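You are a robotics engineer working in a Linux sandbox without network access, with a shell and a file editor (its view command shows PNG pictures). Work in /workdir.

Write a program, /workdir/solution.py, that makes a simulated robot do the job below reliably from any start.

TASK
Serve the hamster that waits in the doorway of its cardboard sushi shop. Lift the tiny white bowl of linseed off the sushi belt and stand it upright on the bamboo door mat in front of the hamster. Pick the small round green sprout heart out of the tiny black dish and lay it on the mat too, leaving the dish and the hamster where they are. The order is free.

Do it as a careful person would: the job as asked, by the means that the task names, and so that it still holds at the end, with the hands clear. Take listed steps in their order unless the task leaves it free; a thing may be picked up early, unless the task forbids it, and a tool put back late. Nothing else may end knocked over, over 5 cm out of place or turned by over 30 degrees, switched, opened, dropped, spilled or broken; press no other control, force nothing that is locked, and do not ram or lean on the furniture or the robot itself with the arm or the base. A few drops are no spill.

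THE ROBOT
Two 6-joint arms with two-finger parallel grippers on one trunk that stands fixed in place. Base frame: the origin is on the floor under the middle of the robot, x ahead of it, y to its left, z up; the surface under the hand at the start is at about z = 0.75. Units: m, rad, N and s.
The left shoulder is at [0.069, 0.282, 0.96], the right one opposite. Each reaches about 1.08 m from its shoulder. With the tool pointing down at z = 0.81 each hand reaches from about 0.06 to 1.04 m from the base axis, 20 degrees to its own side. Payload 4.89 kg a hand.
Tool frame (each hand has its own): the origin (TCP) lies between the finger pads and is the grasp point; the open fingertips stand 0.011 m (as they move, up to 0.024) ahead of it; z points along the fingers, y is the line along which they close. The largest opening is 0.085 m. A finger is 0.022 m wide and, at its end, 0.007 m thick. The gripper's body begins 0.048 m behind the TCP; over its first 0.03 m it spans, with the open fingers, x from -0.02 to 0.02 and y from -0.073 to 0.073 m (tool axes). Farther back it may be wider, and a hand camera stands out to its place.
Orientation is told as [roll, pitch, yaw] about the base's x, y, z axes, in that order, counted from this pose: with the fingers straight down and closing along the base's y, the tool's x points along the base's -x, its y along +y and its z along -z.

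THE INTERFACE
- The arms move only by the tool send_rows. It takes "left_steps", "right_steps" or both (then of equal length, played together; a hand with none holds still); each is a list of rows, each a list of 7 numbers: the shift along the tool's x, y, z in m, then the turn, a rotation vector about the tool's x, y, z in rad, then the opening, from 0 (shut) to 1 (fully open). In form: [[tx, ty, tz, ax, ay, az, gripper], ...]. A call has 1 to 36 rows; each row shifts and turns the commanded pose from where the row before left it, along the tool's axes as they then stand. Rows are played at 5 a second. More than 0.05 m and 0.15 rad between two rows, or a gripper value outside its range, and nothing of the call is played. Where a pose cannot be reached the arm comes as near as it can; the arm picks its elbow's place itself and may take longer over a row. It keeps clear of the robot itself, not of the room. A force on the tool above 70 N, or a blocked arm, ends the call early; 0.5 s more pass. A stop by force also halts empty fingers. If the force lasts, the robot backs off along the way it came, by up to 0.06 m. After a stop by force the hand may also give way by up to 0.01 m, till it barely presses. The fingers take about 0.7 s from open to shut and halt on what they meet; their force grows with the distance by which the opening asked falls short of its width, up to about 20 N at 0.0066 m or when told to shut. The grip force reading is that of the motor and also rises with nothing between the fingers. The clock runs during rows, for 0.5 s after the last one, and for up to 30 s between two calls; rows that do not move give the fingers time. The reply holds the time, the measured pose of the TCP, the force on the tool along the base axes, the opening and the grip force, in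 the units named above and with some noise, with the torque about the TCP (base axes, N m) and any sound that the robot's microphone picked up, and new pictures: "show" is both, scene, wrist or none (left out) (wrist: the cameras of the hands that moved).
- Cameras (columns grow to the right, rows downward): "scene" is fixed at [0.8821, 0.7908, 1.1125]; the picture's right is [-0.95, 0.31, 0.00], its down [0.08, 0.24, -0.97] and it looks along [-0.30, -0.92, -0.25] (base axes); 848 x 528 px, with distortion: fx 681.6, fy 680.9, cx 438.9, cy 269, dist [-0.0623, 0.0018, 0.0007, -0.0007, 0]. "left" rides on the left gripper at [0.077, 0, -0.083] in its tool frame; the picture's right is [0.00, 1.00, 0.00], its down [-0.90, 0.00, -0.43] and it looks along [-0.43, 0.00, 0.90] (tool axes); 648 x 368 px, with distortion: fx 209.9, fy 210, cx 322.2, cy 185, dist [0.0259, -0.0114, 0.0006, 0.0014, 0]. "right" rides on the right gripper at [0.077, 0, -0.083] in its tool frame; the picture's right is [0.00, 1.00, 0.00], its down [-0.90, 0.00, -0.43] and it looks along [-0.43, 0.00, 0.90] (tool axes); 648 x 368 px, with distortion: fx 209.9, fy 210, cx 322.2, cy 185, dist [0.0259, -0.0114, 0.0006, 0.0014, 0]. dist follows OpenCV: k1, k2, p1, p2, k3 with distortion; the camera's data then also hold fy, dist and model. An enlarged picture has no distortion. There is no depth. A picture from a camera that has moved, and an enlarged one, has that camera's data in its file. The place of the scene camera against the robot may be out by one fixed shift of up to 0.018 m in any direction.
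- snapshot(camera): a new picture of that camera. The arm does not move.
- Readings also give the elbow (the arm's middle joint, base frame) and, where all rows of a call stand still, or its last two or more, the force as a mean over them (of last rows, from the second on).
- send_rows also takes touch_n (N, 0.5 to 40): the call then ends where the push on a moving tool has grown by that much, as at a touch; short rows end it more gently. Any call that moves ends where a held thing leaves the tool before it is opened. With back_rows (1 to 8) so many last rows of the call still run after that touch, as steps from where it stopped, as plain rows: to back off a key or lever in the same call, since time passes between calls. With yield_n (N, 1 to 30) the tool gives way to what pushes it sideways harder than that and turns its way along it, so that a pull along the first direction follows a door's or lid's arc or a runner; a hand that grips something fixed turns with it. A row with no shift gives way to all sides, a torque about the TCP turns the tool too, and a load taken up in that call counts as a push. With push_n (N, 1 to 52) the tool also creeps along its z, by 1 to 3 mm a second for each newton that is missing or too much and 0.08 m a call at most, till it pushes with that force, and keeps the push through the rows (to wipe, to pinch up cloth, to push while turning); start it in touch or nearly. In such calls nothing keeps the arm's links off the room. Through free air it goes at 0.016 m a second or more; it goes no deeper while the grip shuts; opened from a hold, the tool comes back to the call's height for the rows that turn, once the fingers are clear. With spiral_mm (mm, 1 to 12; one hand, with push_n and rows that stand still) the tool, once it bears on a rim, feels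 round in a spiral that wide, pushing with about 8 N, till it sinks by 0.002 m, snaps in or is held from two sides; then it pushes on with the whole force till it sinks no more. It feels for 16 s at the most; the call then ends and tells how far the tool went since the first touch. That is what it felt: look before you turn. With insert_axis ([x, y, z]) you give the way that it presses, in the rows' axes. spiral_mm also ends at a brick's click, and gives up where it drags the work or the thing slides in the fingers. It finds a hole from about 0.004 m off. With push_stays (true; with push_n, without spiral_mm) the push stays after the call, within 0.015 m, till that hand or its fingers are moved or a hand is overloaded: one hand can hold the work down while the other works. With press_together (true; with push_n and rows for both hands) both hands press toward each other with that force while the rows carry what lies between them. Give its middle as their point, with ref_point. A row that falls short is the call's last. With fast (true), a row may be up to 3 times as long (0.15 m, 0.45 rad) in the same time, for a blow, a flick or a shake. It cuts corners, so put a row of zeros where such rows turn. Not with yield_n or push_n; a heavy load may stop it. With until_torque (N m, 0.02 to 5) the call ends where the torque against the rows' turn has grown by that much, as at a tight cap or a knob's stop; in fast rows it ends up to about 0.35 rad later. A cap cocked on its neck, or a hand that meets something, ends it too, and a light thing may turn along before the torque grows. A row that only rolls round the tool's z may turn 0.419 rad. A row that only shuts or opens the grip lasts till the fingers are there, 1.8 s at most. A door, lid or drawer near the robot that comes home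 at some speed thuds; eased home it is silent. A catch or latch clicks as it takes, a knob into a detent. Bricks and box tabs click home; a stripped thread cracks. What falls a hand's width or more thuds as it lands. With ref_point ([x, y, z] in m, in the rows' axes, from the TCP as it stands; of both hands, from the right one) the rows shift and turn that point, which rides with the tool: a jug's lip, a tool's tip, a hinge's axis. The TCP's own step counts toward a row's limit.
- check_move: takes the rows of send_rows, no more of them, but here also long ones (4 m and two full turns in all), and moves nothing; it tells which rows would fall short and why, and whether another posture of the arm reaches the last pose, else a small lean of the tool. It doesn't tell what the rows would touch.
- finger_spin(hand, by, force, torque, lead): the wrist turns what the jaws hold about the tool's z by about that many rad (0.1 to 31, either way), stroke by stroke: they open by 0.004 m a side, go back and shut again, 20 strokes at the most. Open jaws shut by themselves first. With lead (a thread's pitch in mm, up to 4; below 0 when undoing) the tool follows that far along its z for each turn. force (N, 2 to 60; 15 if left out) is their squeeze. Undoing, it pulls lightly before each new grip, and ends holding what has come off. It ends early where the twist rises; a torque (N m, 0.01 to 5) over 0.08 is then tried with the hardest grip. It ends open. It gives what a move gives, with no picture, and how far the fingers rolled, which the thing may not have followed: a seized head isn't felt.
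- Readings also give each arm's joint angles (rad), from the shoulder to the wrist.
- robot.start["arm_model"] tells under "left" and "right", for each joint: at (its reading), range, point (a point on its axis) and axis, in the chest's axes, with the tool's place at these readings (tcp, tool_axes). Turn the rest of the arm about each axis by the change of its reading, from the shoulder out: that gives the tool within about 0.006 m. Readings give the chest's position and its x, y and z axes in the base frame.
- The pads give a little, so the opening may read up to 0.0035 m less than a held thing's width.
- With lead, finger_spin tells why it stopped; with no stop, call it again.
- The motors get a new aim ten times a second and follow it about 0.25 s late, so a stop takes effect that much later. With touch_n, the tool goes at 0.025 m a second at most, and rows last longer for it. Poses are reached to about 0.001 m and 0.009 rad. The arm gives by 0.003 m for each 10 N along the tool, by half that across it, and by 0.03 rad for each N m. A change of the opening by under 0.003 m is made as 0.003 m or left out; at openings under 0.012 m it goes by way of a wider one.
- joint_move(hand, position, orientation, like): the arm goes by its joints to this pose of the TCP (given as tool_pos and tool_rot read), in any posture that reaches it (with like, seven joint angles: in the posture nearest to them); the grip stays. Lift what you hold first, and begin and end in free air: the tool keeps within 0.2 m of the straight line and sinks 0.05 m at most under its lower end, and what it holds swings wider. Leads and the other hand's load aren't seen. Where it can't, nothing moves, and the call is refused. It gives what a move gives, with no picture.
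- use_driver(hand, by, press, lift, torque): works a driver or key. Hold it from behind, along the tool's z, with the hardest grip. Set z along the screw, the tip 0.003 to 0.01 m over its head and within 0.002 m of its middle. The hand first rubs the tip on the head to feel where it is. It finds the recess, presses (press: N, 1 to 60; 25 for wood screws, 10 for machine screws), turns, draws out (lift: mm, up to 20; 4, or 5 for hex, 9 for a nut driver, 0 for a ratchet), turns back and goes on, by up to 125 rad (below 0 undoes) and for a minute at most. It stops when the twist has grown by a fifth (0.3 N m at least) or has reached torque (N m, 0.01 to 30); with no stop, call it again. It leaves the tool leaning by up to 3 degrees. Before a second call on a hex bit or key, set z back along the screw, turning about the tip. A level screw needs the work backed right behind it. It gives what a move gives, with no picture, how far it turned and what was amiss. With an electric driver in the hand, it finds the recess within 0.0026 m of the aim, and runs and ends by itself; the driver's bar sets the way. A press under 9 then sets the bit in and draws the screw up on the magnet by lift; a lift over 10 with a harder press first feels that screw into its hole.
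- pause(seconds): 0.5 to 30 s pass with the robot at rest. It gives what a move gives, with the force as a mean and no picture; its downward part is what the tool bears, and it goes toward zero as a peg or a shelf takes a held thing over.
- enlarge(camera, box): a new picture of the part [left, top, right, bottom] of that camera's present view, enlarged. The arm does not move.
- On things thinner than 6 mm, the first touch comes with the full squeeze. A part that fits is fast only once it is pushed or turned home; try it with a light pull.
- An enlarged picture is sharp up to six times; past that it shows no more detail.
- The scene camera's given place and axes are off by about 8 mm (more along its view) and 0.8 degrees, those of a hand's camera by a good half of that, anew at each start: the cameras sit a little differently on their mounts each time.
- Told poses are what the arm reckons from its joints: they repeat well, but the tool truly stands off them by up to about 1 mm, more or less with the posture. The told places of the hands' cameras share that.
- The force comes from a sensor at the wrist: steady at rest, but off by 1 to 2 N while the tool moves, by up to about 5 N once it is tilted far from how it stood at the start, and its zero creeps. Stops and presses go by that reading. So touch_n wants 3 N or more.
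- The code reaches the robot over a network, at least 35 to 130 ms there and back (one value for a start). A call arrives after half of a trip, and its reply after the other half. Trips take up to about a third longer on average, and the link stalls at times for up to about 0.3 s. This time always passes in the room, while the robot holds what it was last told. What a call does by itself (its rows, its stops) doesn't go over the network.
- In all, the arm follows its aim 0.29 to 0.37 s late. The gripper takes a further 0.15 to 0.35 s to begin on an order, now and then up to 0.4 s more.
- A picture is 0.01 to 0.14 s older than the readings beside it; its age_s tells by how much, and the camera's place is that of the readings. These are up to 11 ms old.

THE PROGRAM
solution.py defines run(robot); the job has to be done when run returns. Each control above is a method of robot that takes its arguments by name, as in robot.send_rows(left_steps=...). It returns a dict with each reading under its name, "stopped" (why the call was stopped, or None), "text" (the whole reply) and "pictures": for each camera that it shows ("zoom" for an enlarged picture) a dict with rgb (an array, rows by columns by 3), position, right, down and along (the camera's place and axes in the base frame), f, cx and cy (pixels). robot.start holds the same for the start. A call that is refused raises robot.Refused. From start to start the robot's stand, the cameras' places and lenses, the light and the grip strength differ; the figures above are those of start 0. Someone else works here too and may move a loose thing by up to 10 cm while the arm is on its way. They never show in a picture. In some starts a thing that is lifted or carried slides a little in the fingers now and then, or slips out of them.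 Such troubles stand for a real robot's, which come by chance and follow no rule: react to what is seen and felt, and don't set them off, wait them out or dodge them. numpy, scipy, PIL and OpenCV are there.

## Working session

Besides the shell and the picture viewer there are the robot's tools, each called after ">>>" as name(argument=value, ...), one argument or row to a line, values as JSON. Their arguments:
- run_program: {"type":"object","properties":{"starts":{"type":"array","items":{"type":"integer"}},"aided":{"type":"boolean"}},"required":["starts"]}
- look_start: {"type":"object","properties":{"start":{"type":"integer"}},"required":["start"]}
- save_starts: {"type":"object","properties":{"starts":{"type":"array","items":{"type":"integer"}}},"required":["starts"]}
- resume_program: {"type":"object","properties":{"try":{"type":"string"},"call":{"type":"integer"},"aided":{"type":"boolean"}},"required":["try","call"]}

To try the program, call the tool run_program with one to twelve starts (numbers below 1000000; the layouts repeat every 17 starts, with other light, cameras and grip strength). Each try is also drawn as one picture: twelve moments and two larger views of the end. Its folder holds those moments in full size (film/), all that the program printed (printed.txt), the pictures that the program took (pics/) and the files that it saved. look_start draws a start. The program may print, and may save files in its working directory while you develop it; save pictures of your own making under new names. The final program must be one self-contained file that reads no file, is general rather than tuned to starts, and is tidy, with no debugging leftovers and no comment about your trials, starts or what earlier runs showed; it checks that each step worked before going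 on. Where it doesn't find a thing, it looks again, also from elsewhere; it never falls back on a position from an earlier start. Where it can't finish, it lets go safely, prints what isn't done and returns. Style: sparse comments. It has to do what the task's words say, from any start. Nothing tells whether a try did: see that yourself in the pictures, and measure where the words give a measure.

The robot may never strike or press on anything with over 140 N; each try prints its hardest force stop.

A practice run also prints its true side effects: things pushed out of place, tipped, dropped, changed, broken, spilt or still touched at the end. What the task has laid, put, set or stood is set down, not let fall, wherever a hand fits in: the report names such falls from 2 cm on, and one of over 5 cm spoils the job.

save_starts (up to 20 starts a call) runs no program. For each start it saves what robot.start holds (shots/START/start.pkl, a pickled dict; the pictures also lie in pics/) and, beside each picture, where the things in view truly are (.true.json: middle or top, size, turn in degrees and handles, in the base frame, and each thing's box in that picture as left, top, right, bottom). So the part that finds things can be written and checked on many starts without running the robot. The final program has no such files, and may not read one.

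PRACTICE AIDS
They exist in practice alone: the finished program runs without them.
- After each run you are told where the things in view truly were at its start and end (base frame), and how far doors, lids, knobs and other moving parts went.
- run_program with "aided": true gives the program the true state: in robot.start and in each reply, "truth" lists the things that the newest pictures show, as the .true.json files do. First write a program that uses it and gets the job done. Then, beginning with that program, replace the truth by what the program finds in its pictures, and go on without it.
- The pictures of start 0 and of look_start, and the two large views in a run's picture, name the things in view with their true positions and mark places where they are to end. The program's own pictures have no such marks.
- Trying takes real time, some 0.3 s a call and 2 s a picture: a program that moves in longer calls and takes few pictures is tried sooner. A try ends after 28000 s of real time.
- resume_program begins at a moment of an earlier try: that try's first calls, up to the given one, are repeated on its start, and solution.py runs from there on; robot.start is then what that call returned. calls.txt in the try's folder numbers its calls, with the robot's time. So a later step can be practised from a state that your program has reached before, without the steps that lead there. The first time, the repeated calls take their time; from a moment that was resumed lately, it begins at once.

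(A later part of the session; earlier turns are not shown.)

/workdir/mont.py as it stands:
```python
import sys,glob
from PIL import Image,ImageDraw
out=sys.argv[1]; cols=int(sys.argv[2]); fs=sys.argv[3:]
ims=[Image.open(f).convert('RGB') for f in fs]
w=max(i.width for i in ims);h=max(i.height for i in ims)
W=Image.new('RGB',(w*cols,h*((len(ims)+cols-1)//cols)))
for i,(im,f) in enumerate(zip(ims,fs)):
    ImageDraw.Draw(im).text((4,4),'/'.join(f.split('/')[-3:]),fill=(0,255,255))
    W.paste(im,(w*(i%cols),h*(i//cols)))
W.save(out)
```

View /workdir/view/a.png

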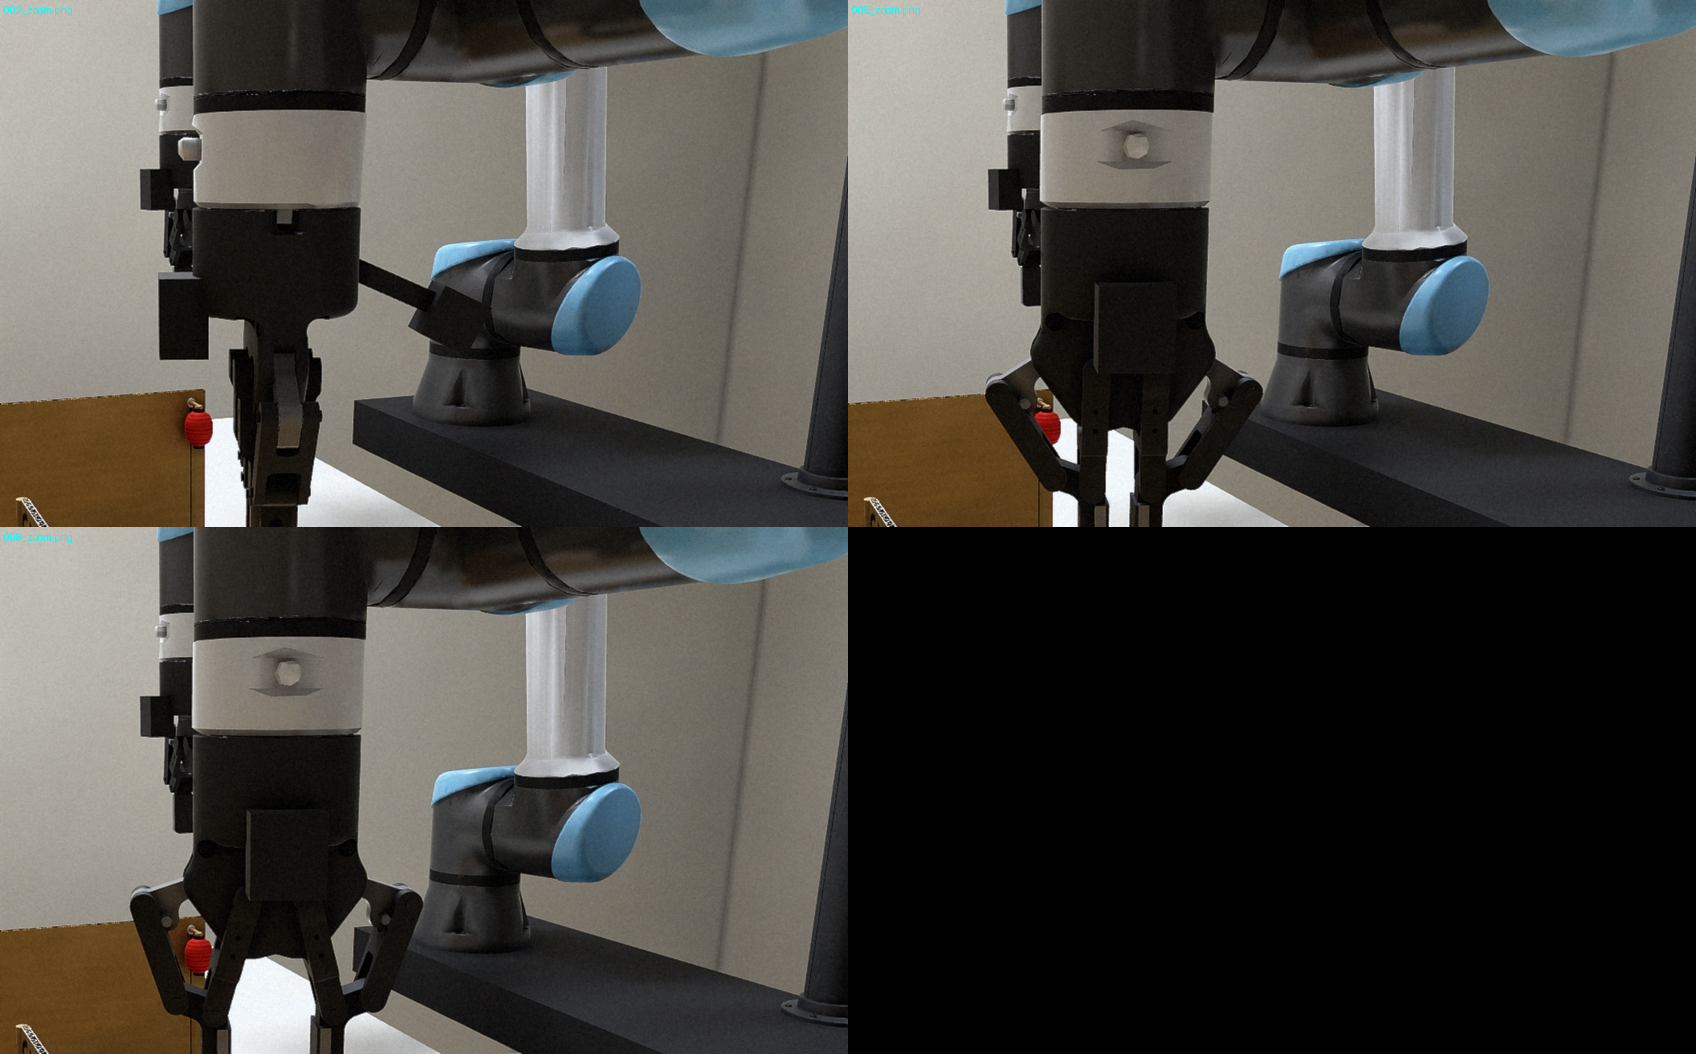

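```bash
cd /workdir; cat > aided1.py <<'EOF'
import numpy as np
from scipy.spatial.transform import Rotation as Rot
R0=np.diag([-1.,1,-1])
def rot(rpy): return Rot.from_euler('xyz',rpy).as_matrix()@R0
def ext(w): return np.sqrt(0.0575**2-(0.037-(0.0854-w)/2)**2)-0.033
class Arm:
    def __init__(s,robot):
        s.r=robot; s.known={}; s.note(robot.start); s.sync(); s.w=0.085
    def sync(s): s.p=np.array(s.last['left_tool_pos']); s.R=rot(s.last['left_tool_rot'])
    def note(s,rep):
        if 'left_tool_pos' in rep: s.last=rep
        for t in rep.get('truth',[]):
            c=np.array(t.get('centre',t.get('top'))); k=t['name']+('_goal' if 'top' in t else '')
            if t['name'] in ('mini bowl','sprout heart','black mini dish','bamboo door mat','hamster figure'):
                if k not in s.known or np.linalg.norm(s.known[k]-c)>0.0012: print('      TRUTH',k,c,t.get('size') if k not in s.known else '','tilt',t.get('tilt'),'t',s.last['time_s'])
                s.known[k]=c
    def go(s,p,R=None,w=None,step=0.03,show='none',tag='',**k):
        R=s.R if R is None else R; s.w=s.w if w is None else w
        p=np.array(p,float); rv=Rot.from_matrix(s.R.T@R).as_rotvec()
        n=int(max(1,np.ceil(np.linalg.norm(p-s.p)/step),np.ceil(np.linalg.norm(rv)/0.12)))
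        rows=[];Rc=s.R.copy();d=(p-s.p)/n;dR=Rot.from_rotvec(rv/n).as_matrix()
        for i in range(n):
            rows.append([*map(float,Rc.T@d),*map(float,rv/n),float(s.w/0.085)]);Rc=Rc@dR
        while rows:
            rep=s.r.send_rows(left_steps=rows[:36],show=show,**k); rows=rows[36:]
            if rep['stopped']: break
        print(tag,'err',np.round((np.array(rep['left_tool_pos'])-p)*1000,1),rep['stopped'],'F',rep['left_wrist_force'],'w',rep['left_grip_width'],rep['left_gripper_force'],'t',rep['time_s'],[v for k,v in rep.items() if 'sound' in k or 'hear' in k])
        s.note(rep)
        if rep['stopped']: s.sync(); print(rep['text'][:300])
        else: s.p=p;s.R=R
        return rep
    def tip(s,p,R,wg,**k): return s.go(np.array(p)-R[:,2]*ext(wg),R,**k)
    def look(s,box=(216,170,432,292)): s.note(s.r.enlarge(camera='left',box=list(box)))
def run(robot):
    A=Arm(robot); K=A.known
    A.go([0.68,0.22,1.03],rot([0,0,0]),step=0.045,tag='survey'); A.look()
    Rs=rot([0,-0.05,0])
    A.tip(K['sprout heart']+[0,0,0.13],Rs,0.012,w=0.019,tag='over'); 
    A.tip(K['sprout heart']+[0,0,0.03],Rs,0.012,tag='near'); A.look()
    A.tip(K['sprout heart']+[0,0,0.03],Rs,0.012,tag='near')
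    A.tip(K['sprout heart']+[0,0,-0.001],Rs,0.012,step=0.005,tag='down')
    A.go(A.p,w=0.006,tag='grip')
    A.go(A.p+[0,0,0.02],step=0.005,tag='lift'); A.look()
    m=K['bamboo door mat_goal']; Rp=rot([0,-0.33,-0.25])
    A.tip(m+[0,-0.008,0.07],Rp,0.012,step=0.015,tag='carry')
    A.tip(m+[0,-0.008,0.0055],Rp,0.012,step=0.008,tag='lower',touch_n=4)
    A.go(A.p,w=0.019,tag='open')
    A.go(A.p-0.03*Rp[:,2],step=0.01,tag='back'); A.look()
    A.go(A.p+[-0.05,0.01,0.15],tag='up')
    Rb=rot([0,-0.33,-0.5])
    A.tip(K['mini bowl']+[0,0,0.12],Rb,0.026,w=0.038,tag='over')
    A.tip(K['mini bowl']+[0,0,0.04],Rb,0.026,tag='near'); A.look()
    A.tip(K['mini bowl']+[0,0,0.04],Rb,0.026,tag='near')
    A.tip(K['mini bowl']+[0,0,-0.001],Rb,0.026,step=0.006,tag='down',touch_n=4)
    A.go(A.p,w=0.018,tag='grip')
    A.go(A.p+[0,0,0.02],step=0.005,tag='lift'); A.look()
    A.tip([m[0]-0.01,m[1]+0.30,0.835],Rp,0.026,step=0.015,tag='carry1')
    A.tip(m+[-0.01,0.026,0.06],Rp,0.026,step=0.015,tag='carry2')
    A.tip(m+[0.002,0.026,0.02],Rp,0.026,step=0.01,tag='carry3')
    A.tip(m+[0.002,0.026,0.005],Rp,0.026,step=0.003,tag='lower',touch_n=4)
    A.go(A.p,w=0.034,tag='open')
    A.go(A.p-0.04*Rp[:,2],step=0.01,tag='back'); A.look()
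    A.go(A.p+[-0.05,0.01,0.12],tag='up'); A.look()
EOF
cp aided1.py solution.py
```

```text
(no output)
```

>>> run_program(
  starts=[0,1,2],
  aided=true,
)

```text
start 0: the program ran to its end; ended at 53 s after 33 calls; force stops 0; side effects: none; picture: runs/005_start0/film.png
truly, at the start (base frame, m): mini bowl middle [0.739, 0.288, 0.813], turned -90.0 degrees; bamboo door mat top [0.92, -0.016, 0.758], turned -90.0 degrees; sprout heart middle [0.808, 0.009, 0.809], turned -90.0 degrees; direction lever middle [0.604, -0.24, 0.814], turned to -24.0 degrees (shut -24.0, open 24.0); speed dial middle [0.612, -0.187, 0.802], turned to 0.0 degrees (shut -120.0, open 120.0); belt switch middle [0.612, -0.132, 0.798], turned to -11.0 degrees (shut -11.0, open 11.0); lantern switch middle [0.612, -0.28, 0.798], turned to -11.0 degrees (shut -11.0, open 11.0); lap reset button middle [0.664, -0.266, 0.814], slid to -0.0 (shut 0.0, open 0.002); carrot cube middle [0.584, 0.397, 0.765], turned -93.0 degrees; dusting brush middle [0.78, -0.198, 0.831], turned -91.0 degrees; carrot cube middle [0.612, 0.39, 0.765], turned -109.0 degrees; mini sushi roll middle [0.582, 0.432, 0.765], turned -69.0 degrees; mini sushi roll middle [0.612, 0.419, 0.765], turned -114.0 degrees; water dish middle [0.6, -0.37, 0.765], turned -90.0 degrees; broccoli floret middle [0.637, 0.395, 0.766], turned -98.0 degrees; dried chicken shred middle [0.697, 0.216, 0.809], turned -42.0 degrees
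truly, at the end (base frame, m): mini bowl middle [0.921, 0.011, 0.765], turned -87.0 degrees; bamboo door mat top [0.92, -0.016, 0.758], turned -90.0 degrees; sprout heart middle [0.924, -0.025, 0.764], turned -103.0 degrees; black mini dish middle [0.808, 0.01, 0.804], turned -90.0 degrees; red mini plate middle [0.796, 0.055, 0.808], turned -84.0 degrees; bamboo blind middle [0.962, -0.011, 0.845], turned to -0.0 degrees (shut 0.0, open 185.0); mini gourd ornament middle [0.745, 0.09, 0.819], turned -90.0 degrees; cardboard mini stool middle [0.862, 0.098, 0.773], turned -65.0 degrees; mini pagoda ornament middle [0.744, 0.119, 0.82], turned -95.0 degrees; mini bonsai ornament middle [0.748, 0.147, 0.818], turned -96.0 degrees; direction lever middle [0.604, -0.24, 0.814], turned to -24.0 degrees (shut -24.0, open 24.0); bamboo door mat middle [0.936, -0.016, 0.757], turned -90.0 degrees; speed dial middle [0.612, -0.187, 0.802], turned to 0.0 degrees (shut -120.0, open 120.0); red mini plate middle [0.697, 0.071, 0.808], turned -82.0 degrees; hamster figure middle [0.984, -0.001, 0.779], turned -90.0 degrees; belt switch middle [0.612, -0.132, 0.798], turned to -11.0 degrees (shut -11.0, open 11.0)
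truly, parts that move: direction lever turns from -24 (shut) to 24 (open) degrees: -24 at the start, -24 to -24 on the way, -24 at the end; speed dial turns from -120 (shut) to 120 (open) degrees: 0 at the start, 0 to 0 on the way, 0 at the end; belt switch turns from -11 (shut) to 11 (open) degrees: -11 at the start, -11 to -11 on the way, -11 at the end; lantern switch turns from -11 (shut) to 11 (open) degrees: -11 at the start, -11 to -11 on the way, -11 at the end; lap reset button slides from 0 (shut) to 2 (open) mm: -0 at the start, -0 to -0 on the way, -0 at the end; bamboo blind turns from 0 (shut) to 185 (open) degrees: -0 at the start, -0 to -0 on the way, -0 at the end; bedroom lid turns from 0 (shut) to 105 (open) degrees: -0 at the start, -0 to -0 on the way, -0 at the end
1.2 0.5] None F [-0.1, -0.3, -0.2] w 0.0108 11.1 t 12.4 []
lift err [ 0.2  1.2 -0.1] None F [0.3, -0.6, 0.1] w 0.0108 10.9 t 14.2 []
      TRUTH sprout heart [0.808 0.01  0.828]  tilt 3 t 14.2
carry err [0.7 1.3 0.2] None F [-0.4, -0.9, -0.1] w 0.0108 10.9 t 16.7 []
      TRUTH sprout heart [ 0.92  -0.023  0.828]  tilt 16 t 16.7
lower err [0.8 1.4 1.6] stopped in row 9 (left hand): the force on the tool changed by as much as was asked; the commanded pose now lies on the row's line, as far along as the tool got F [0.0, -0.8, 0.5] w 0.0108 10.4 t 20.3 []
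      TRUTH sprout heart [ 0.92  -0.023  0.765]  tilt 15 t 20.3
time_s: 20.3
left_tool_pos: [0.9131, -0.0206, 0.7883]
left_tool_rot: [-0.004, -0.328, -0.244]
left_wrist_force: [0.0, -0.8, 0.5]
left_ft_torque: [0.08, -0.02, 0.03]
left_grip_width: 0.0108
left_gripper_force: 10.4
left_joint angles: [0.344, 1.248, 0.0, 0.606, 2.182, 1.599, 0.094]
left_elbow: [0.4369
open err [ 0.  -0.1  0. ] None F [0.1, -1.0, 0.0] w 0.0187 0.0 t 21.7 []
      TRUTH sprout heart [ 0.923 -0.025  0.764]  tilt 0 t 21.7
back err [-0.2 -0.5 -0.5] None F [0.0, -0.3, 0.5] w 0.0187 0.1 t 23.0 []
up err [-0.5 -0.8 -0.1] None F [0.2, -1.0, -0.7] w 0.0187 0.0 t 25.1 []
over err [0.8 0.3 0.7] None F [0.1, -0.2, 0.1] w 0.0379 0.0 t 28.1 []
near err [ 1.  -0.   0.5] None F [0.1, 0.0, 0.2] w 0.0379 0.0 t 29.4 []
near err [ 1.  -0.   0.8] None F [-0.4, -0.1, 0.2] w 0.0379 0.1 t 30.6 []
down err [ 1.3 -0.   1.1] None F [-0.2, -1.0, 0.0] w 0.0379 0.0 t 32.9 []
grip err [1.2 0.1 1.5] None F [0.1, -1.2, 2.4] w 0.0252 19.8 t 34.9 []
lift err [1.1 0.3 0.9] None F [0.3, -0.2, -0.3] w 0.0252 19.7 t 36.7 []
      TRUTH mini bowl [0.739 0.289 0.833]  tilt 1 t 36.7
carry1 err [ 0.8 -0.5  1.1] None F [-0.4, 0.0, -0.8] w 0.0252 18.4 t 40.0 []
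      TRUTH mini bowl [0.909 0.284 0.836]  tilt 2 t 40.0
carry2 err [-0.4 -1.7  0.2] None F [0.6, 0.3, -1.0] w 0.0244 17.6 t 44.6 []
      TRUTH mini bowl [0.908 0.009 0.818]  tilt 3 t 44.6
carry3 err [ 0.6 -0.7  1.1] None F [-0.1, -0.5, 0.0] w 0.024 17.6 t 46.3 []
      TRUTH mini bowl [0.92 0.01 0.78]  tilt 8 t 46.3
lower err [ 0.2 -0.6  2.1] None F [-0.3, -0.2, 2.7] w 0.024 17.6 t 48.3 []
      TRUTH mini bowl [0.92  0.01  0.766]  tilt 8 t 48.3
open err [ 0.4 -0.6  0.5] None F [0.0, -0.3, 0.1] w 0.0343 0.0 t 49.6 []
      TRUTH mini bowl [0.921 0.011 0.765]  tilt 0 t 49.6
back err [-0.3 -0.7  0.5] None F [1.0, -0.9, -0.8] w 0.0343 0.1 t 51.2 []
up err [-0.4 -1.3  0. ] None F [0.1, -0.7, -0.5] w 0.0343 0.0 t 53.1 []

start 1: the program ran to its end; ended at 51 s after 33 calls; force stops 0; side effects: none; picture: runs/005_start1/film.png
truly, at the start (base frame, m): mini bowl middle [0.739, 0.338, 0.813], turned -90.0 degrees; bamboo door mat top [0.92, 0.034, 0.758], turned -90.0 degrees; sprout heart middle [0.808, 0.059, 0.809], turned -90.0 degrees; direction lever middle [0.604, -0.19, 0.814], turned to -24.0 degrees (shut -24.0, open 24.0); speed dial middle [0.612, -0.137, 0.802], turned to 0.0 degrees (shut -120.0, open 120.0); belt switch middle [0.612, -0.082, 0.798], turned to -11.0 degrees (shut -11.0, open 11.0); lap reset button middle [0.664, -0.216, 0.814], slid to -0.0 (shut 0.0, open 0.002); lantern switch middle [0.612, -0.23, 0.798], turned to -11.0 degrees (shut -11.0, open 11.0); carrot cube middle [0.584, 0.447, 0.765], turned -93.0 degrees; carrot cube middle [0.612, 0.44, 0.765], turned -109.0 degrees; mini sushi roll middle [0.583, 0.482, 0.765], turned -69.0 degrees; mini sushi roll middle [0.612, 0.469, 0.765], turned -114.0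 degrees; broccoli floret middle [0.637, 0.445, 0.766], turned -98.0 degrees; egg mini sushi middle [0.583, 0.514, 0.765], turned -105.0 degrees; egg mini sushi middle [0.613, 0.501, 0.765], turned -96.0 degrees; dried chicken shred middle [0.697, 0.266, 0.809], turned -42.0 degrees
truly, at the end (base frame, m): mini bowl middle [0.923, 0.06, 0.765], turned -76.0 degrees; bamboo door mat top [0.92, 0.034, 0.758], turned -90.0 degrees; sprout heart middle [0.923, 0.025, 0.764], turned -104.0 degrees; black mini dish middle [0.808, 0.06, 0.804], turned -90.0 degrees; red mini plate middle [0.796, 0.105, 0.808], turned -84.0 degrees; bamboo blind middle [0.962, 0.039, 0.845], turned to -0.0 degrees (shut 0.0, open 185.0); mini gourd ornament middle [0.745, 0.14, 0.819], turned -90.0 degrees; cardboard mini stool middle [0.862, 0.148, 0.773], turned -65.0 degrees; mini pagoda ornament middle [0.744, 0.169, 0.82], turned -95.0 degrees; mini bonsai ornament middle [0.748, 0.197, 0.818], turned -96.0 degrees; bamboo door mat middle [0.936, 0.034, 0.757], turned -90.0 degrees; red mini plate middle [0.697, 0.121, 0.808], turned -82.0 degrees; hamster figure middle [0.984, 0.049, 0.779], turned -90.0 degrees; mini cask ornament middle [0.745, 0.226, 0.815], turned -102.0 degrees; white mini plate middle [0.698, 0.185, 0.808], turned -90.0 degrees; mini teapot ornament middle [0.744, 0.256, 0.818], turned -112.0 degrees
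truly, parts that move: direction lever turns from -24 (shut) to 24 (open) degrees: -24 at the start, -24 to -24 on the way, -24 at the end; speed dial turns from -120 (shut) to 120 (open) degrees: 0 at the start, 0 to 0 on the way, 0 at the end; belt switch turns from -11 (shut) to 11 (open) degrees: -11 at the start, -11 to -11 on the way, -11 at the end; lap reset button slides from 0 (shut) to 2 (open) mm: -0 at the start, -0 to -0 on the way, -0 at the end; lantern switch turns from -11 (shut) to 11 (open) degrees: -11 at the start, -11 to -11 on the way, -11 at the end; bamboo blind turns from 0 (shut) to 185 (open) degrees: -0 at the start, -0 to -0 on the way, -0 at the end; bedroom lid turns from 0 (shut) to 105 (open) degrees: -0 at the start, -0 to -0 on the way, -0 at the end
]
over err [-0.6 -0.1 -1. ] None F [-0.7, 0.7, 0.6] w 0.0189 0.0 t 4.5 []
      TRUTH black mini dish [0.808 0.06  0.804] [0.026, 0.026, 0.006] tilt 0 t 4.5
      TRUTH bamboo door mat [0.936 0.034 0.757] [0.104, 0.056, 0.002] tilt 0 t 4.5
near err [-0.3  0.2  0.1] None F [0.0, 0.0, 0.7] w 0.0189 0.1 t 6.2 []
      TRUTH hamster figure [0.984 0.049 0.779] [0.048, 0.077, 0.042] tilt 0 t 6.2
near err [-0.2  0.2 -0.3] None F [-0.3, 0.3, 0.6] w 0.0189 0.1 t 7.2 []
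down err [-0.3  0.2 -0.1] None F [-0.4, 0.2, 0.6] w 0.0189 0.0 t 9.3 []
grip err [-0.3  0.2  0. ] None F [-0.4, 0.1, 0.9] w 0.0109 22.3 t 11.0 []
lift err [-0.3  0.1  0.2] None F [-0.6, 0.2, 0.2] w 0.0109 22.6 t 12.8 []
      TRUTH sprout heart [0.808 0.059 0.829]  tilt 0 t 12.8
carry err [-0.  -0.1 -0.7] None F [0.9, 0.5, 1.2] w 0.0109 22.3 t 15.3 []
      TRUTH sprout heart [0.92  0.026 0.828]  tilt 16 t 15.3
lower err [0.4 0.1 0.5] None F [1.7, 1.1, 3.7] w 0.0109 22.1 t 18.6 []
      TRUTH sprout heart [0.92  0.026 0.765]  tilt 16 t 18.6
open err [ 0.4  0.1 -0.5] None F [1.3, 1.3, 1.2] w 0.0189 0.1 t 19.9 []
      TRUTH sprout heart [0.923 0.025 0.764]  tilt 0 t 19.9
back err [ 0.2 -0.2 -0.8] None F [1.6, 1.3, 0.9] w 0.0189 0.0 t 21.3 []
up err [ 0.4  0.5 -0.7] None F [1.0, 1.0, 0.8] w 0.0189 0.0 t 23.3 []
over err [-0.3  0.3  0.3] None F [1.7, 0.5, 1.6] w 0.0375 0.0 t 26.2 []
near err [0.4 0.2 0.2] None F [0.9, 0.7, 0.9] w 0.0375 0.0 t 27.6 []
near err [0.3 0.2 0.2] None F [0.7, 0.6, 1.0] w 0.0375 0.1 t 28.6 []
down err [0.6 0.2 0.5] None F [1.2, 0.5, 1.5] w 0.0375 0.1 t 30.9 []
grip err [0.5 0.3 0.4] None F [1.3, 0.6, 1.4] w 0.0251 31.4 t 33.1 []
lift err [0.2 0.1 0.2] None F [1.9, 0.5, 0.9] w 0.0251 31.4 t 34.8 []
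      TRUTH mini bowl [0.739 0.338 0.833]  tilt 0 t 34.8
carry1 err [0.3 0.1 0.2] None F [1.1, 0.7, 1.3] w 0.0251 31.4 t 38.0 []
      TRUTH mini bowl [0.91  0.334 0.836]  tilt 0 t 38.0
carry2 err [ 0.2 -0.7  0.4] None F [1.2, 1.1, 1.3] w 0.0251 31.6 t 42.5 []
      TRUTH mini bowl [0.91  0.06  0.819]  tilt 0 t 42.5
carry3 err [ 0.6 -0.2 -0.2] None F [1.0, 0.1, 1.4] w 0.0251 30.8 t 44.3 []
      TRUTH mini bowl [0.922 0.06  0.779]  tilt 0 t 44.3
lower err [ 0.7 -0.2  1.2] None F [1.6, 0.7, 3.6] w 0.0251 31.6 t 46.2 []
      TRUTH mini bowl [0.923 0.06  0.765]  tilt 0 t 46.2
open err [ 0.5 -0.1  0.1] None F [1.3, 0.8, 1.8] w 0.0341 0.0 t 47.5 []
back err [ 0.5  0.2 -0.1] None F [1.2, 0.8, 0.7] w 0.0341 0.0 t 49.0 []
up err [ 0.4  0.1 -0.3] None F [1.4, 0.8, 1.6] w 0.0341 0.2 t 50.9 []

start 2: the program ran to its end; ended at 53 s after 33 calls; force stops 0; side effects: none; picture: runs/005_start2/film.png
truly, at the start (base frame, m): mini bowl middle [0.789, 0.338, 0.813], turned -90.0 degrees; bamboo door mat top [0.97, 0.034, 0.758], turned -90.0 degrees; sprout heart middle [0.858, 0.059, 0.809], turned -90.0 degrees; lap reset button middle [0.714, -0.216, 0.814], slid to -0.0 (shut 0.0, open 0.002); direction lever middle [0.654, -0.19, 0.814], turned to -24.0 degrees (shut -24.0, open 24.0); lantern switch middle [0.662, -0.23, 0.798], turned to -11.0 degrees (shut -11.0, open 11.0); speed dial middle [0.662, -0.137, 0.802], turned to 0.0 degrees (shut -120.0, open 120.0); belt switch middle [0.662, -0.082, 0.798], turned to -11.0 degrees (shut -11.0, open 11.0); dusting brush middle [0.83, -0.148, 0.831], turned -91.0 degrees; lid middle [0.78, -0.46, 0.96], turned -90.0 degrees; water dish middle [0.65, -0.32, 0.765], turned -90.0 degrees; brush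 pot middle [0.83, -0.13, 0.793], turned -90.0 degrees; belt switch box cord middle [0.82, -0.292, 0.76]; belt switch box plug middle [0.897, -0.355, 0.835], turned -90.0 degrees; water bottle middle [0.78, -0.46, 0.856], turned -90.0 degrees; sponge middle [0.65, -0.43, 0.766]
truly, at the end (base frame, m): mini bowl middle [0.972, 0.059, 0.765], turned -77.0 degrees; bamboo door mat top [0.97, 0.034, 0.758], turned -90.0 degrees; sprout heart middle [0.995, 0.005, 0.764], turned -103.0 degrees; black mini dish middle [0.859, 0.059, 0.804], turned -89.0 degrees; red mini plate middle [0.846, 0.105, 0.808], turned -84.0 degrees; bamboo blind middle [1.012, 0.039, 0.845], turned to -0.0 degrees (shut 0.0, open 185.0); mini gourd ornament middle [0.795, 0.14, 0.819], turned -90.0 degrees; cardboard mini stool middle [0.912, 0.148, 0.773], turned -65.0 degrees; mini pagoda ornament middle [0.794, 0.169, 0.82], turned -95.0 degrees; lap reset button middle [0.714, -0.216, 0.814], slid to -0.0 (shut 0.0, open 0.002); direction lever middle [0.654, -0.19, 0.814], turned to -24.0 degrees (shut -24.0, open 24.0); mini bonsai ornament middle [0.798, 0.197, 0.818], turned -96.0 degrees; bamboo door mat middle [0.986, 0.034, 0.757], turned -90.0 degrees; red mini plate middle [0.747, 0.121, 0.808], turned -82.0 degrees; hamster figure middle [1.034, 0.049, 0.779], turned -90.0 degrees; lantern switch middle [0.662, -0.23, 0.798], turned to -11.0 degrees (shut -11.0, open 11.0)
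truly, parts that move: lap reset button slides from 0 (shut) to 2 (open) mm: -0 at the start, -0 to -0 on the way, -0 at the end; direction lever turns from -24 (shut) to 24 (open) degrees: -24 at the start, -24 to -24 on the way, -24 at the end; lantern switch turns from -11 (shut) to 11 (open) degrees: -11 at the start, -11 to -11 on the way, -11 at the end; speed dial turns from -120 (shut) to 120 (open) degrees: 0 at the start, 0 to 0 on the way, 0 at the end; belt switch turns from -11 (shut) to 11 (open) degrees: -11 at the start, -11 to -11 on the way, -11 at the end; bamboo blind turns from 0 (shut) to 185 (open) degrees: -0 at the start, -0 to -0 on the way, -0 at the end; bedroom lid turns from 0 (shut) to 105 (open) degrees: -0 at the start, -0 to -0 on the way, -0 at the end
4  0.5 -0.1] None F [0.1, 0.6, -1.6] w 0.0113 18.8 t 16.2 []
      TRUTH sprout heart [0.859 0.06  0.828]  tilt 2 t 16.2
carry err [-0.5  0.3 -0.4] None F [-1.0, 0.4, -1.0] w 0.0113 19.0 t 18.6 []
      TRUTH sprout heart [0.97  0.026 0.828]  tilt 16 t 18.6
lower err [-0.1  0.4  0.8] stopped in row 9 (left hand): the force on the tool changed by as much as was asked; the commanded pose now lies on the row's line, as far along as the tool got F [-0.9, 0.3, 0.6] w 0.0113 19.1 t 22.1 []
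      TRUTH sprout heart [0.97  0.026 0.765]  tilt 15 t 22.1
time_s: 22.1
left_tool_pos: [0.9622, 0.0284, 0.7875]
left_tool_rot: [0.002, -0.331, -0.251]
left_wrist_force: [-0.9, 0.3, 0.6]
left_ft_torque: [-0.03, -0.15, -0.05]
left_grip_width: 0.0113
left_gripper_force: 19.1
left_joint angles: [0.276, 1.356, 0.0, 0.387, 2.075, 1.581, 0.023]
left_elbow: [0.4581
open err [ 0.1  0.1 -0.1] None F [-0.6, 0.8, -0.2] w 0.0191 0.0 t 23.4 []
      TRUTH sprout heart [0.973 0.026 0.764]  tilt 0 t 23.4
back err [-0.1 -0.1 -0.2] None F [-0.7, -0.2, -0.5] w 0.0191 0.1 t 24.7 []
up err [ 0.2 -0.6 -0.9] None F [-1.4, 1.1, -1.0] w 0.0191 0.1 t 26.6 []
over err [ 0.3  0.1 -0.2] None F [-0.5, 0.0, -1.2] w 0.038 0.0 t 29.6 []
near err [ 0.  -0.2  0.5] None F [-0.7, 0.3, 0.3] w 0.038 0.0 t 30.9 []
near err [-0.1 -0.2  0.4] None F [-0.5, 0.5, -0.3] w 0.038 0.1 t 31.9 []
down err [ 0.  -0.4  0.2] None F [-0.6, 1.3, 0.2] w 0.038 0.0 t 34.1 []
grip err [-0.1 -0.5  0.5] None F [-0.5, 1.5, 0.1] w 0.0253 27.1 t 35.6 []
lift err [-0.3 -0.5  0.8] None F [-0.7, 0.3, -0.2] w 0.0253 26.9 t 37.3 []
      TRUTH mini bowl [0.788 0.337 0.833]  tilt 1 t 37.3
carry1 err [-0.9 -0.4  0.5] None F [-1.3, -0.6, -0.8] w 0.0253 27.4 t 40.4 []
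      TRUTH mini bowl [0.959 0.333 0.836]  tilt 1 t 40.4
carry2 err [-0.2 -0.2  0.8] None F [-0.9, -0.2, 0.4] w 0.0253 27.5 t 44.9 []
      TRUTH mini bowl [0.959 0.059 0.819]  tilt 1 t 44.9
carry3 err [-0.2 -0.4  0.3] None F [-1.5, -0.1, -0.7] w 0.0253 27.2 t 46.5 []
      TRUTH mini bowl [0.972 0.059 0.779]  tilt 1 t 46.5
lower err [ 0.  -0.4  1.9] None F [0.3, 0.5, 1.8] w 0.0253 27.4 t 48.4 []
      TRUTH mini bowl [0.972 0.059 0.765]  tilt 1 t 48.4
open err [-0.2 -0.4 -0.2] None F [-0.3, 0.6, -0.5] w 0.034 0.0 t 49.5 []
back err [ 0.1 -0.4 -0.1] None F [-0.1, 0.2, -0.8] w 0.034 0.1 t 50.9 []
      TRUTH sprout heart [0.981 0.018 0.764]  tilt 0 t 50.9
up err [-0.2 -0.7  0.1] None F [-0.7, 0.1, -1.1] w 0.034 0.1 t 52.7 []
      TRUTH sprout heart [0.995 0.005 0.764]  tilt 0 t 52.7
```

```bash
cd /workdir
head -12 runs/005_start2/printed.txt;  cd runs/005_start2/pics; python /workdir/mont.py /workdir/view/a.png 2 *zoom.png; ls ../film
```

```text
      TRUTH mini bowl [0.789 0.338 0.813] [0.026, 0.025, 0.014] tilt 0 t 0.0
      TRUTH bamboo door mat_goal [0.97  0.034 0.758] [0.09, 0.024] tilt None t 0.0
      TRUTH sprout heart [0.858 0.059 0.809] [0.012, 0.012, 0.012] tilt 0 t 0.0
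survey err [-1.1  1.1 -0.1] None F [-0.4, 0.7, -0.5] w 0.0851 0.0 t 4.1 []
over err [-0.2  1.1  0.7] None F [-0.2, 0.3, -1.4] w 0.0189 0.1 t 7.5 []
      TRUTH black mini dish [0.858 0.06  0.804] [0.026, 0.026, 0.006] tilt 0 t 7.5
near err [ 0.1  0.9 -0.2] None F [-0.3, 1.0, -0.5] w 0.0189 0.0 t 9.1 []
      TRUTH bamboo door mat [0.986 0.034 0.757] [0.104, 0.056, 0.002] tilt 0 t 9.1
      TRUTH hamster figure [1.034 0.049 0.779] [0.048, 0.077, 0.042] tilt 0 t 9.1
near err [-0.4  0.  -1. ] None F [-0.2, 0.7, -0.1] w 0.0189 0.0 t 10.9 []
down err [-0.4  0.2 -0.2] None F [0.0, 0.7, -0.4] w 0.0189 0.1 t 12.9 []
grip err [-0.4  0.5  0.2] None F [0.2, 0.2, 1.6] w 0.0113 19.1 t 14.6 []
00_0s.png
01_7s.png
02_13s.png
03_13s.png
04_19s.png
05_25s.png
06_31s.png
07_37s.png
08_45s.png
09_45s.png
10_51s.png
11_53s.png
```

View /workdir/view/a.png

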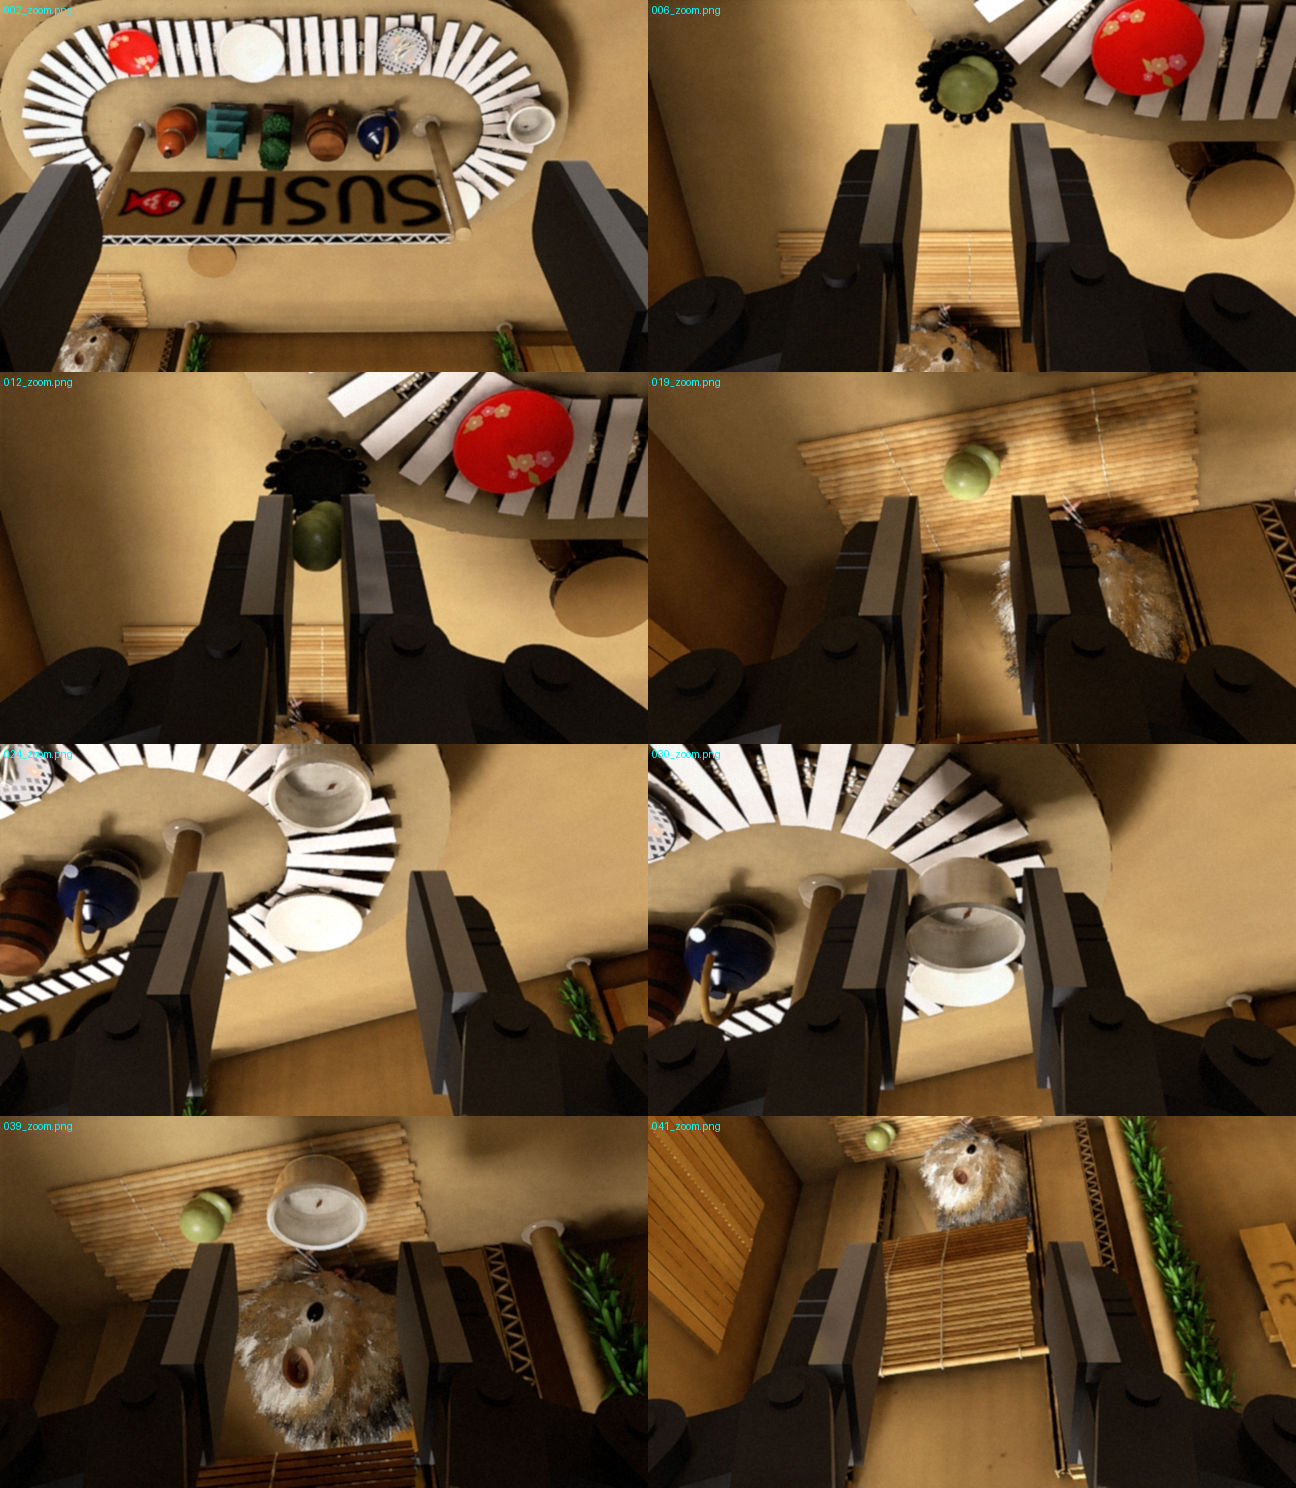

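```bash
cd /workdir; python - <<'EOF'
s=open('aided1.py').read()
s=s[:s.index('def run(robot)')]
s=s.replace("import numpy as np","import numpy as np\nLOG=open('log.txt','w')\ndef print(*a):\n    LOG.write(' '.join(map(str,a))+'\\n'); LOG.flush()")
s=s.replace("if k not in s.known or np.linalg.norm(s.known[k]-c)>0.0012: print('      TRUTH',k,c,t.get('size') if k not in s.known else '','tilt',t.get('tilt'),'t',s.last['time_s'])","if k in s.known and np.linalg.norm(s.known[k]-c)>0.0015: print('      TRUTH',k,c,'d',np.round((c-s.known[k])*1000),'tilt',t.get('tilt'),'t',s.last['time_s'])")
s=s.replace("; print(rep['text'][:300])","").replace("rep['stopped'],'F'","(rep['stopped'] or '')[30:90],'F'")
s+='''
def run(robot):
    A=Arm(robot); K=A.known
    def approach(name,R,wg,w):
        A.tip(K[name]+[0,0,0.12],R,wg,w=w,tag='over')
        for i in range(5):
            c=K[name].copy()
            A.tip(c+[0,0,0.035],R,wg,tag='near'); A.note(robot.pause(seconds=0.5))
            if np.linalg.norm(K[name]-c)<0.0015: break
            if i==0: A.look((162,60,486,244))
    A.go([0.68,0.22,1.03],rot([0,0,0]),step=0.045,tag='survey'); A.look()
    m=K['bamboo door mat_goal']; Rp=rot([0,-0.33,-0.25])
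    Rb=rot([0,-0.33,-0.5])
    approach('mini bowl',Rb,0.026,0.038)
    A.tip(K['mini bowl']+[0,0,-0.0005],Rb,0.026,step=0.006,tag='down',touch_n=4)
    A.go(A.p,w=0.018,tag='grip')
    A.go(A.p+[0,0,0.02],step=0.005,tag='lift')
    A.tip([m[0]-0.01,m[1]+0.30,0.835],Rp,0.026,step=0.015,tag='carry1')
    A.tip(m+[-0.01,0.026,0.06],Rp,0.026,step=0.015,tag='carry2')
    A.tip(m+[0.001,0.026,0.02],Rp,0.026,step=0.01,tag='carry3')
    A.tip(m+[0.001,0.026,0.006],Rp,0.026,step=0.003,tag='lower',touch_n=4)
    A.go(A.p,w=0.034,tag='open')
    A.go(A.p-0.04*Rp[:,2],step=0.01,tag='back')
    A.go(A.p+[-0.05,0.01,0.12],tag='up')
    Rs=rot([0,-0.05,0])
    approach('sprout heart',Rs,0.012,0.019)
    A.tip(K['sprout heart']+[0,0,-0.001],Rs,0.012,step=0.005,tag='down')
    A.go(A.p,w=0.006,tag='grip')
    A.go(A.p+[0,0,0.02],step=0.005,tag='lift')
    A.tip(m+[-0.002,-0.010,0.07],Rp,0.012,step=0.015,tag='carry')
    A.tip(m+[-0.002,-0.010,0.0065],Rp,0.012,step=0.008,tag='lower',touch_n=4)
    A.go(A.p,w=0.019,tag='open')
    A.go(A.p-0.03*Rp[:,2],step=0.01,tag='back')
    A.go(A.p+[-0.05,0.01,0.12],tag='up'); A.note(robot.pause(seconds=2)); A.look((162,60,486,244))
'''
open('aided2.py','w').write(s)
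EOF
cp aided2.py solution.py
```

```text
(no output)
```

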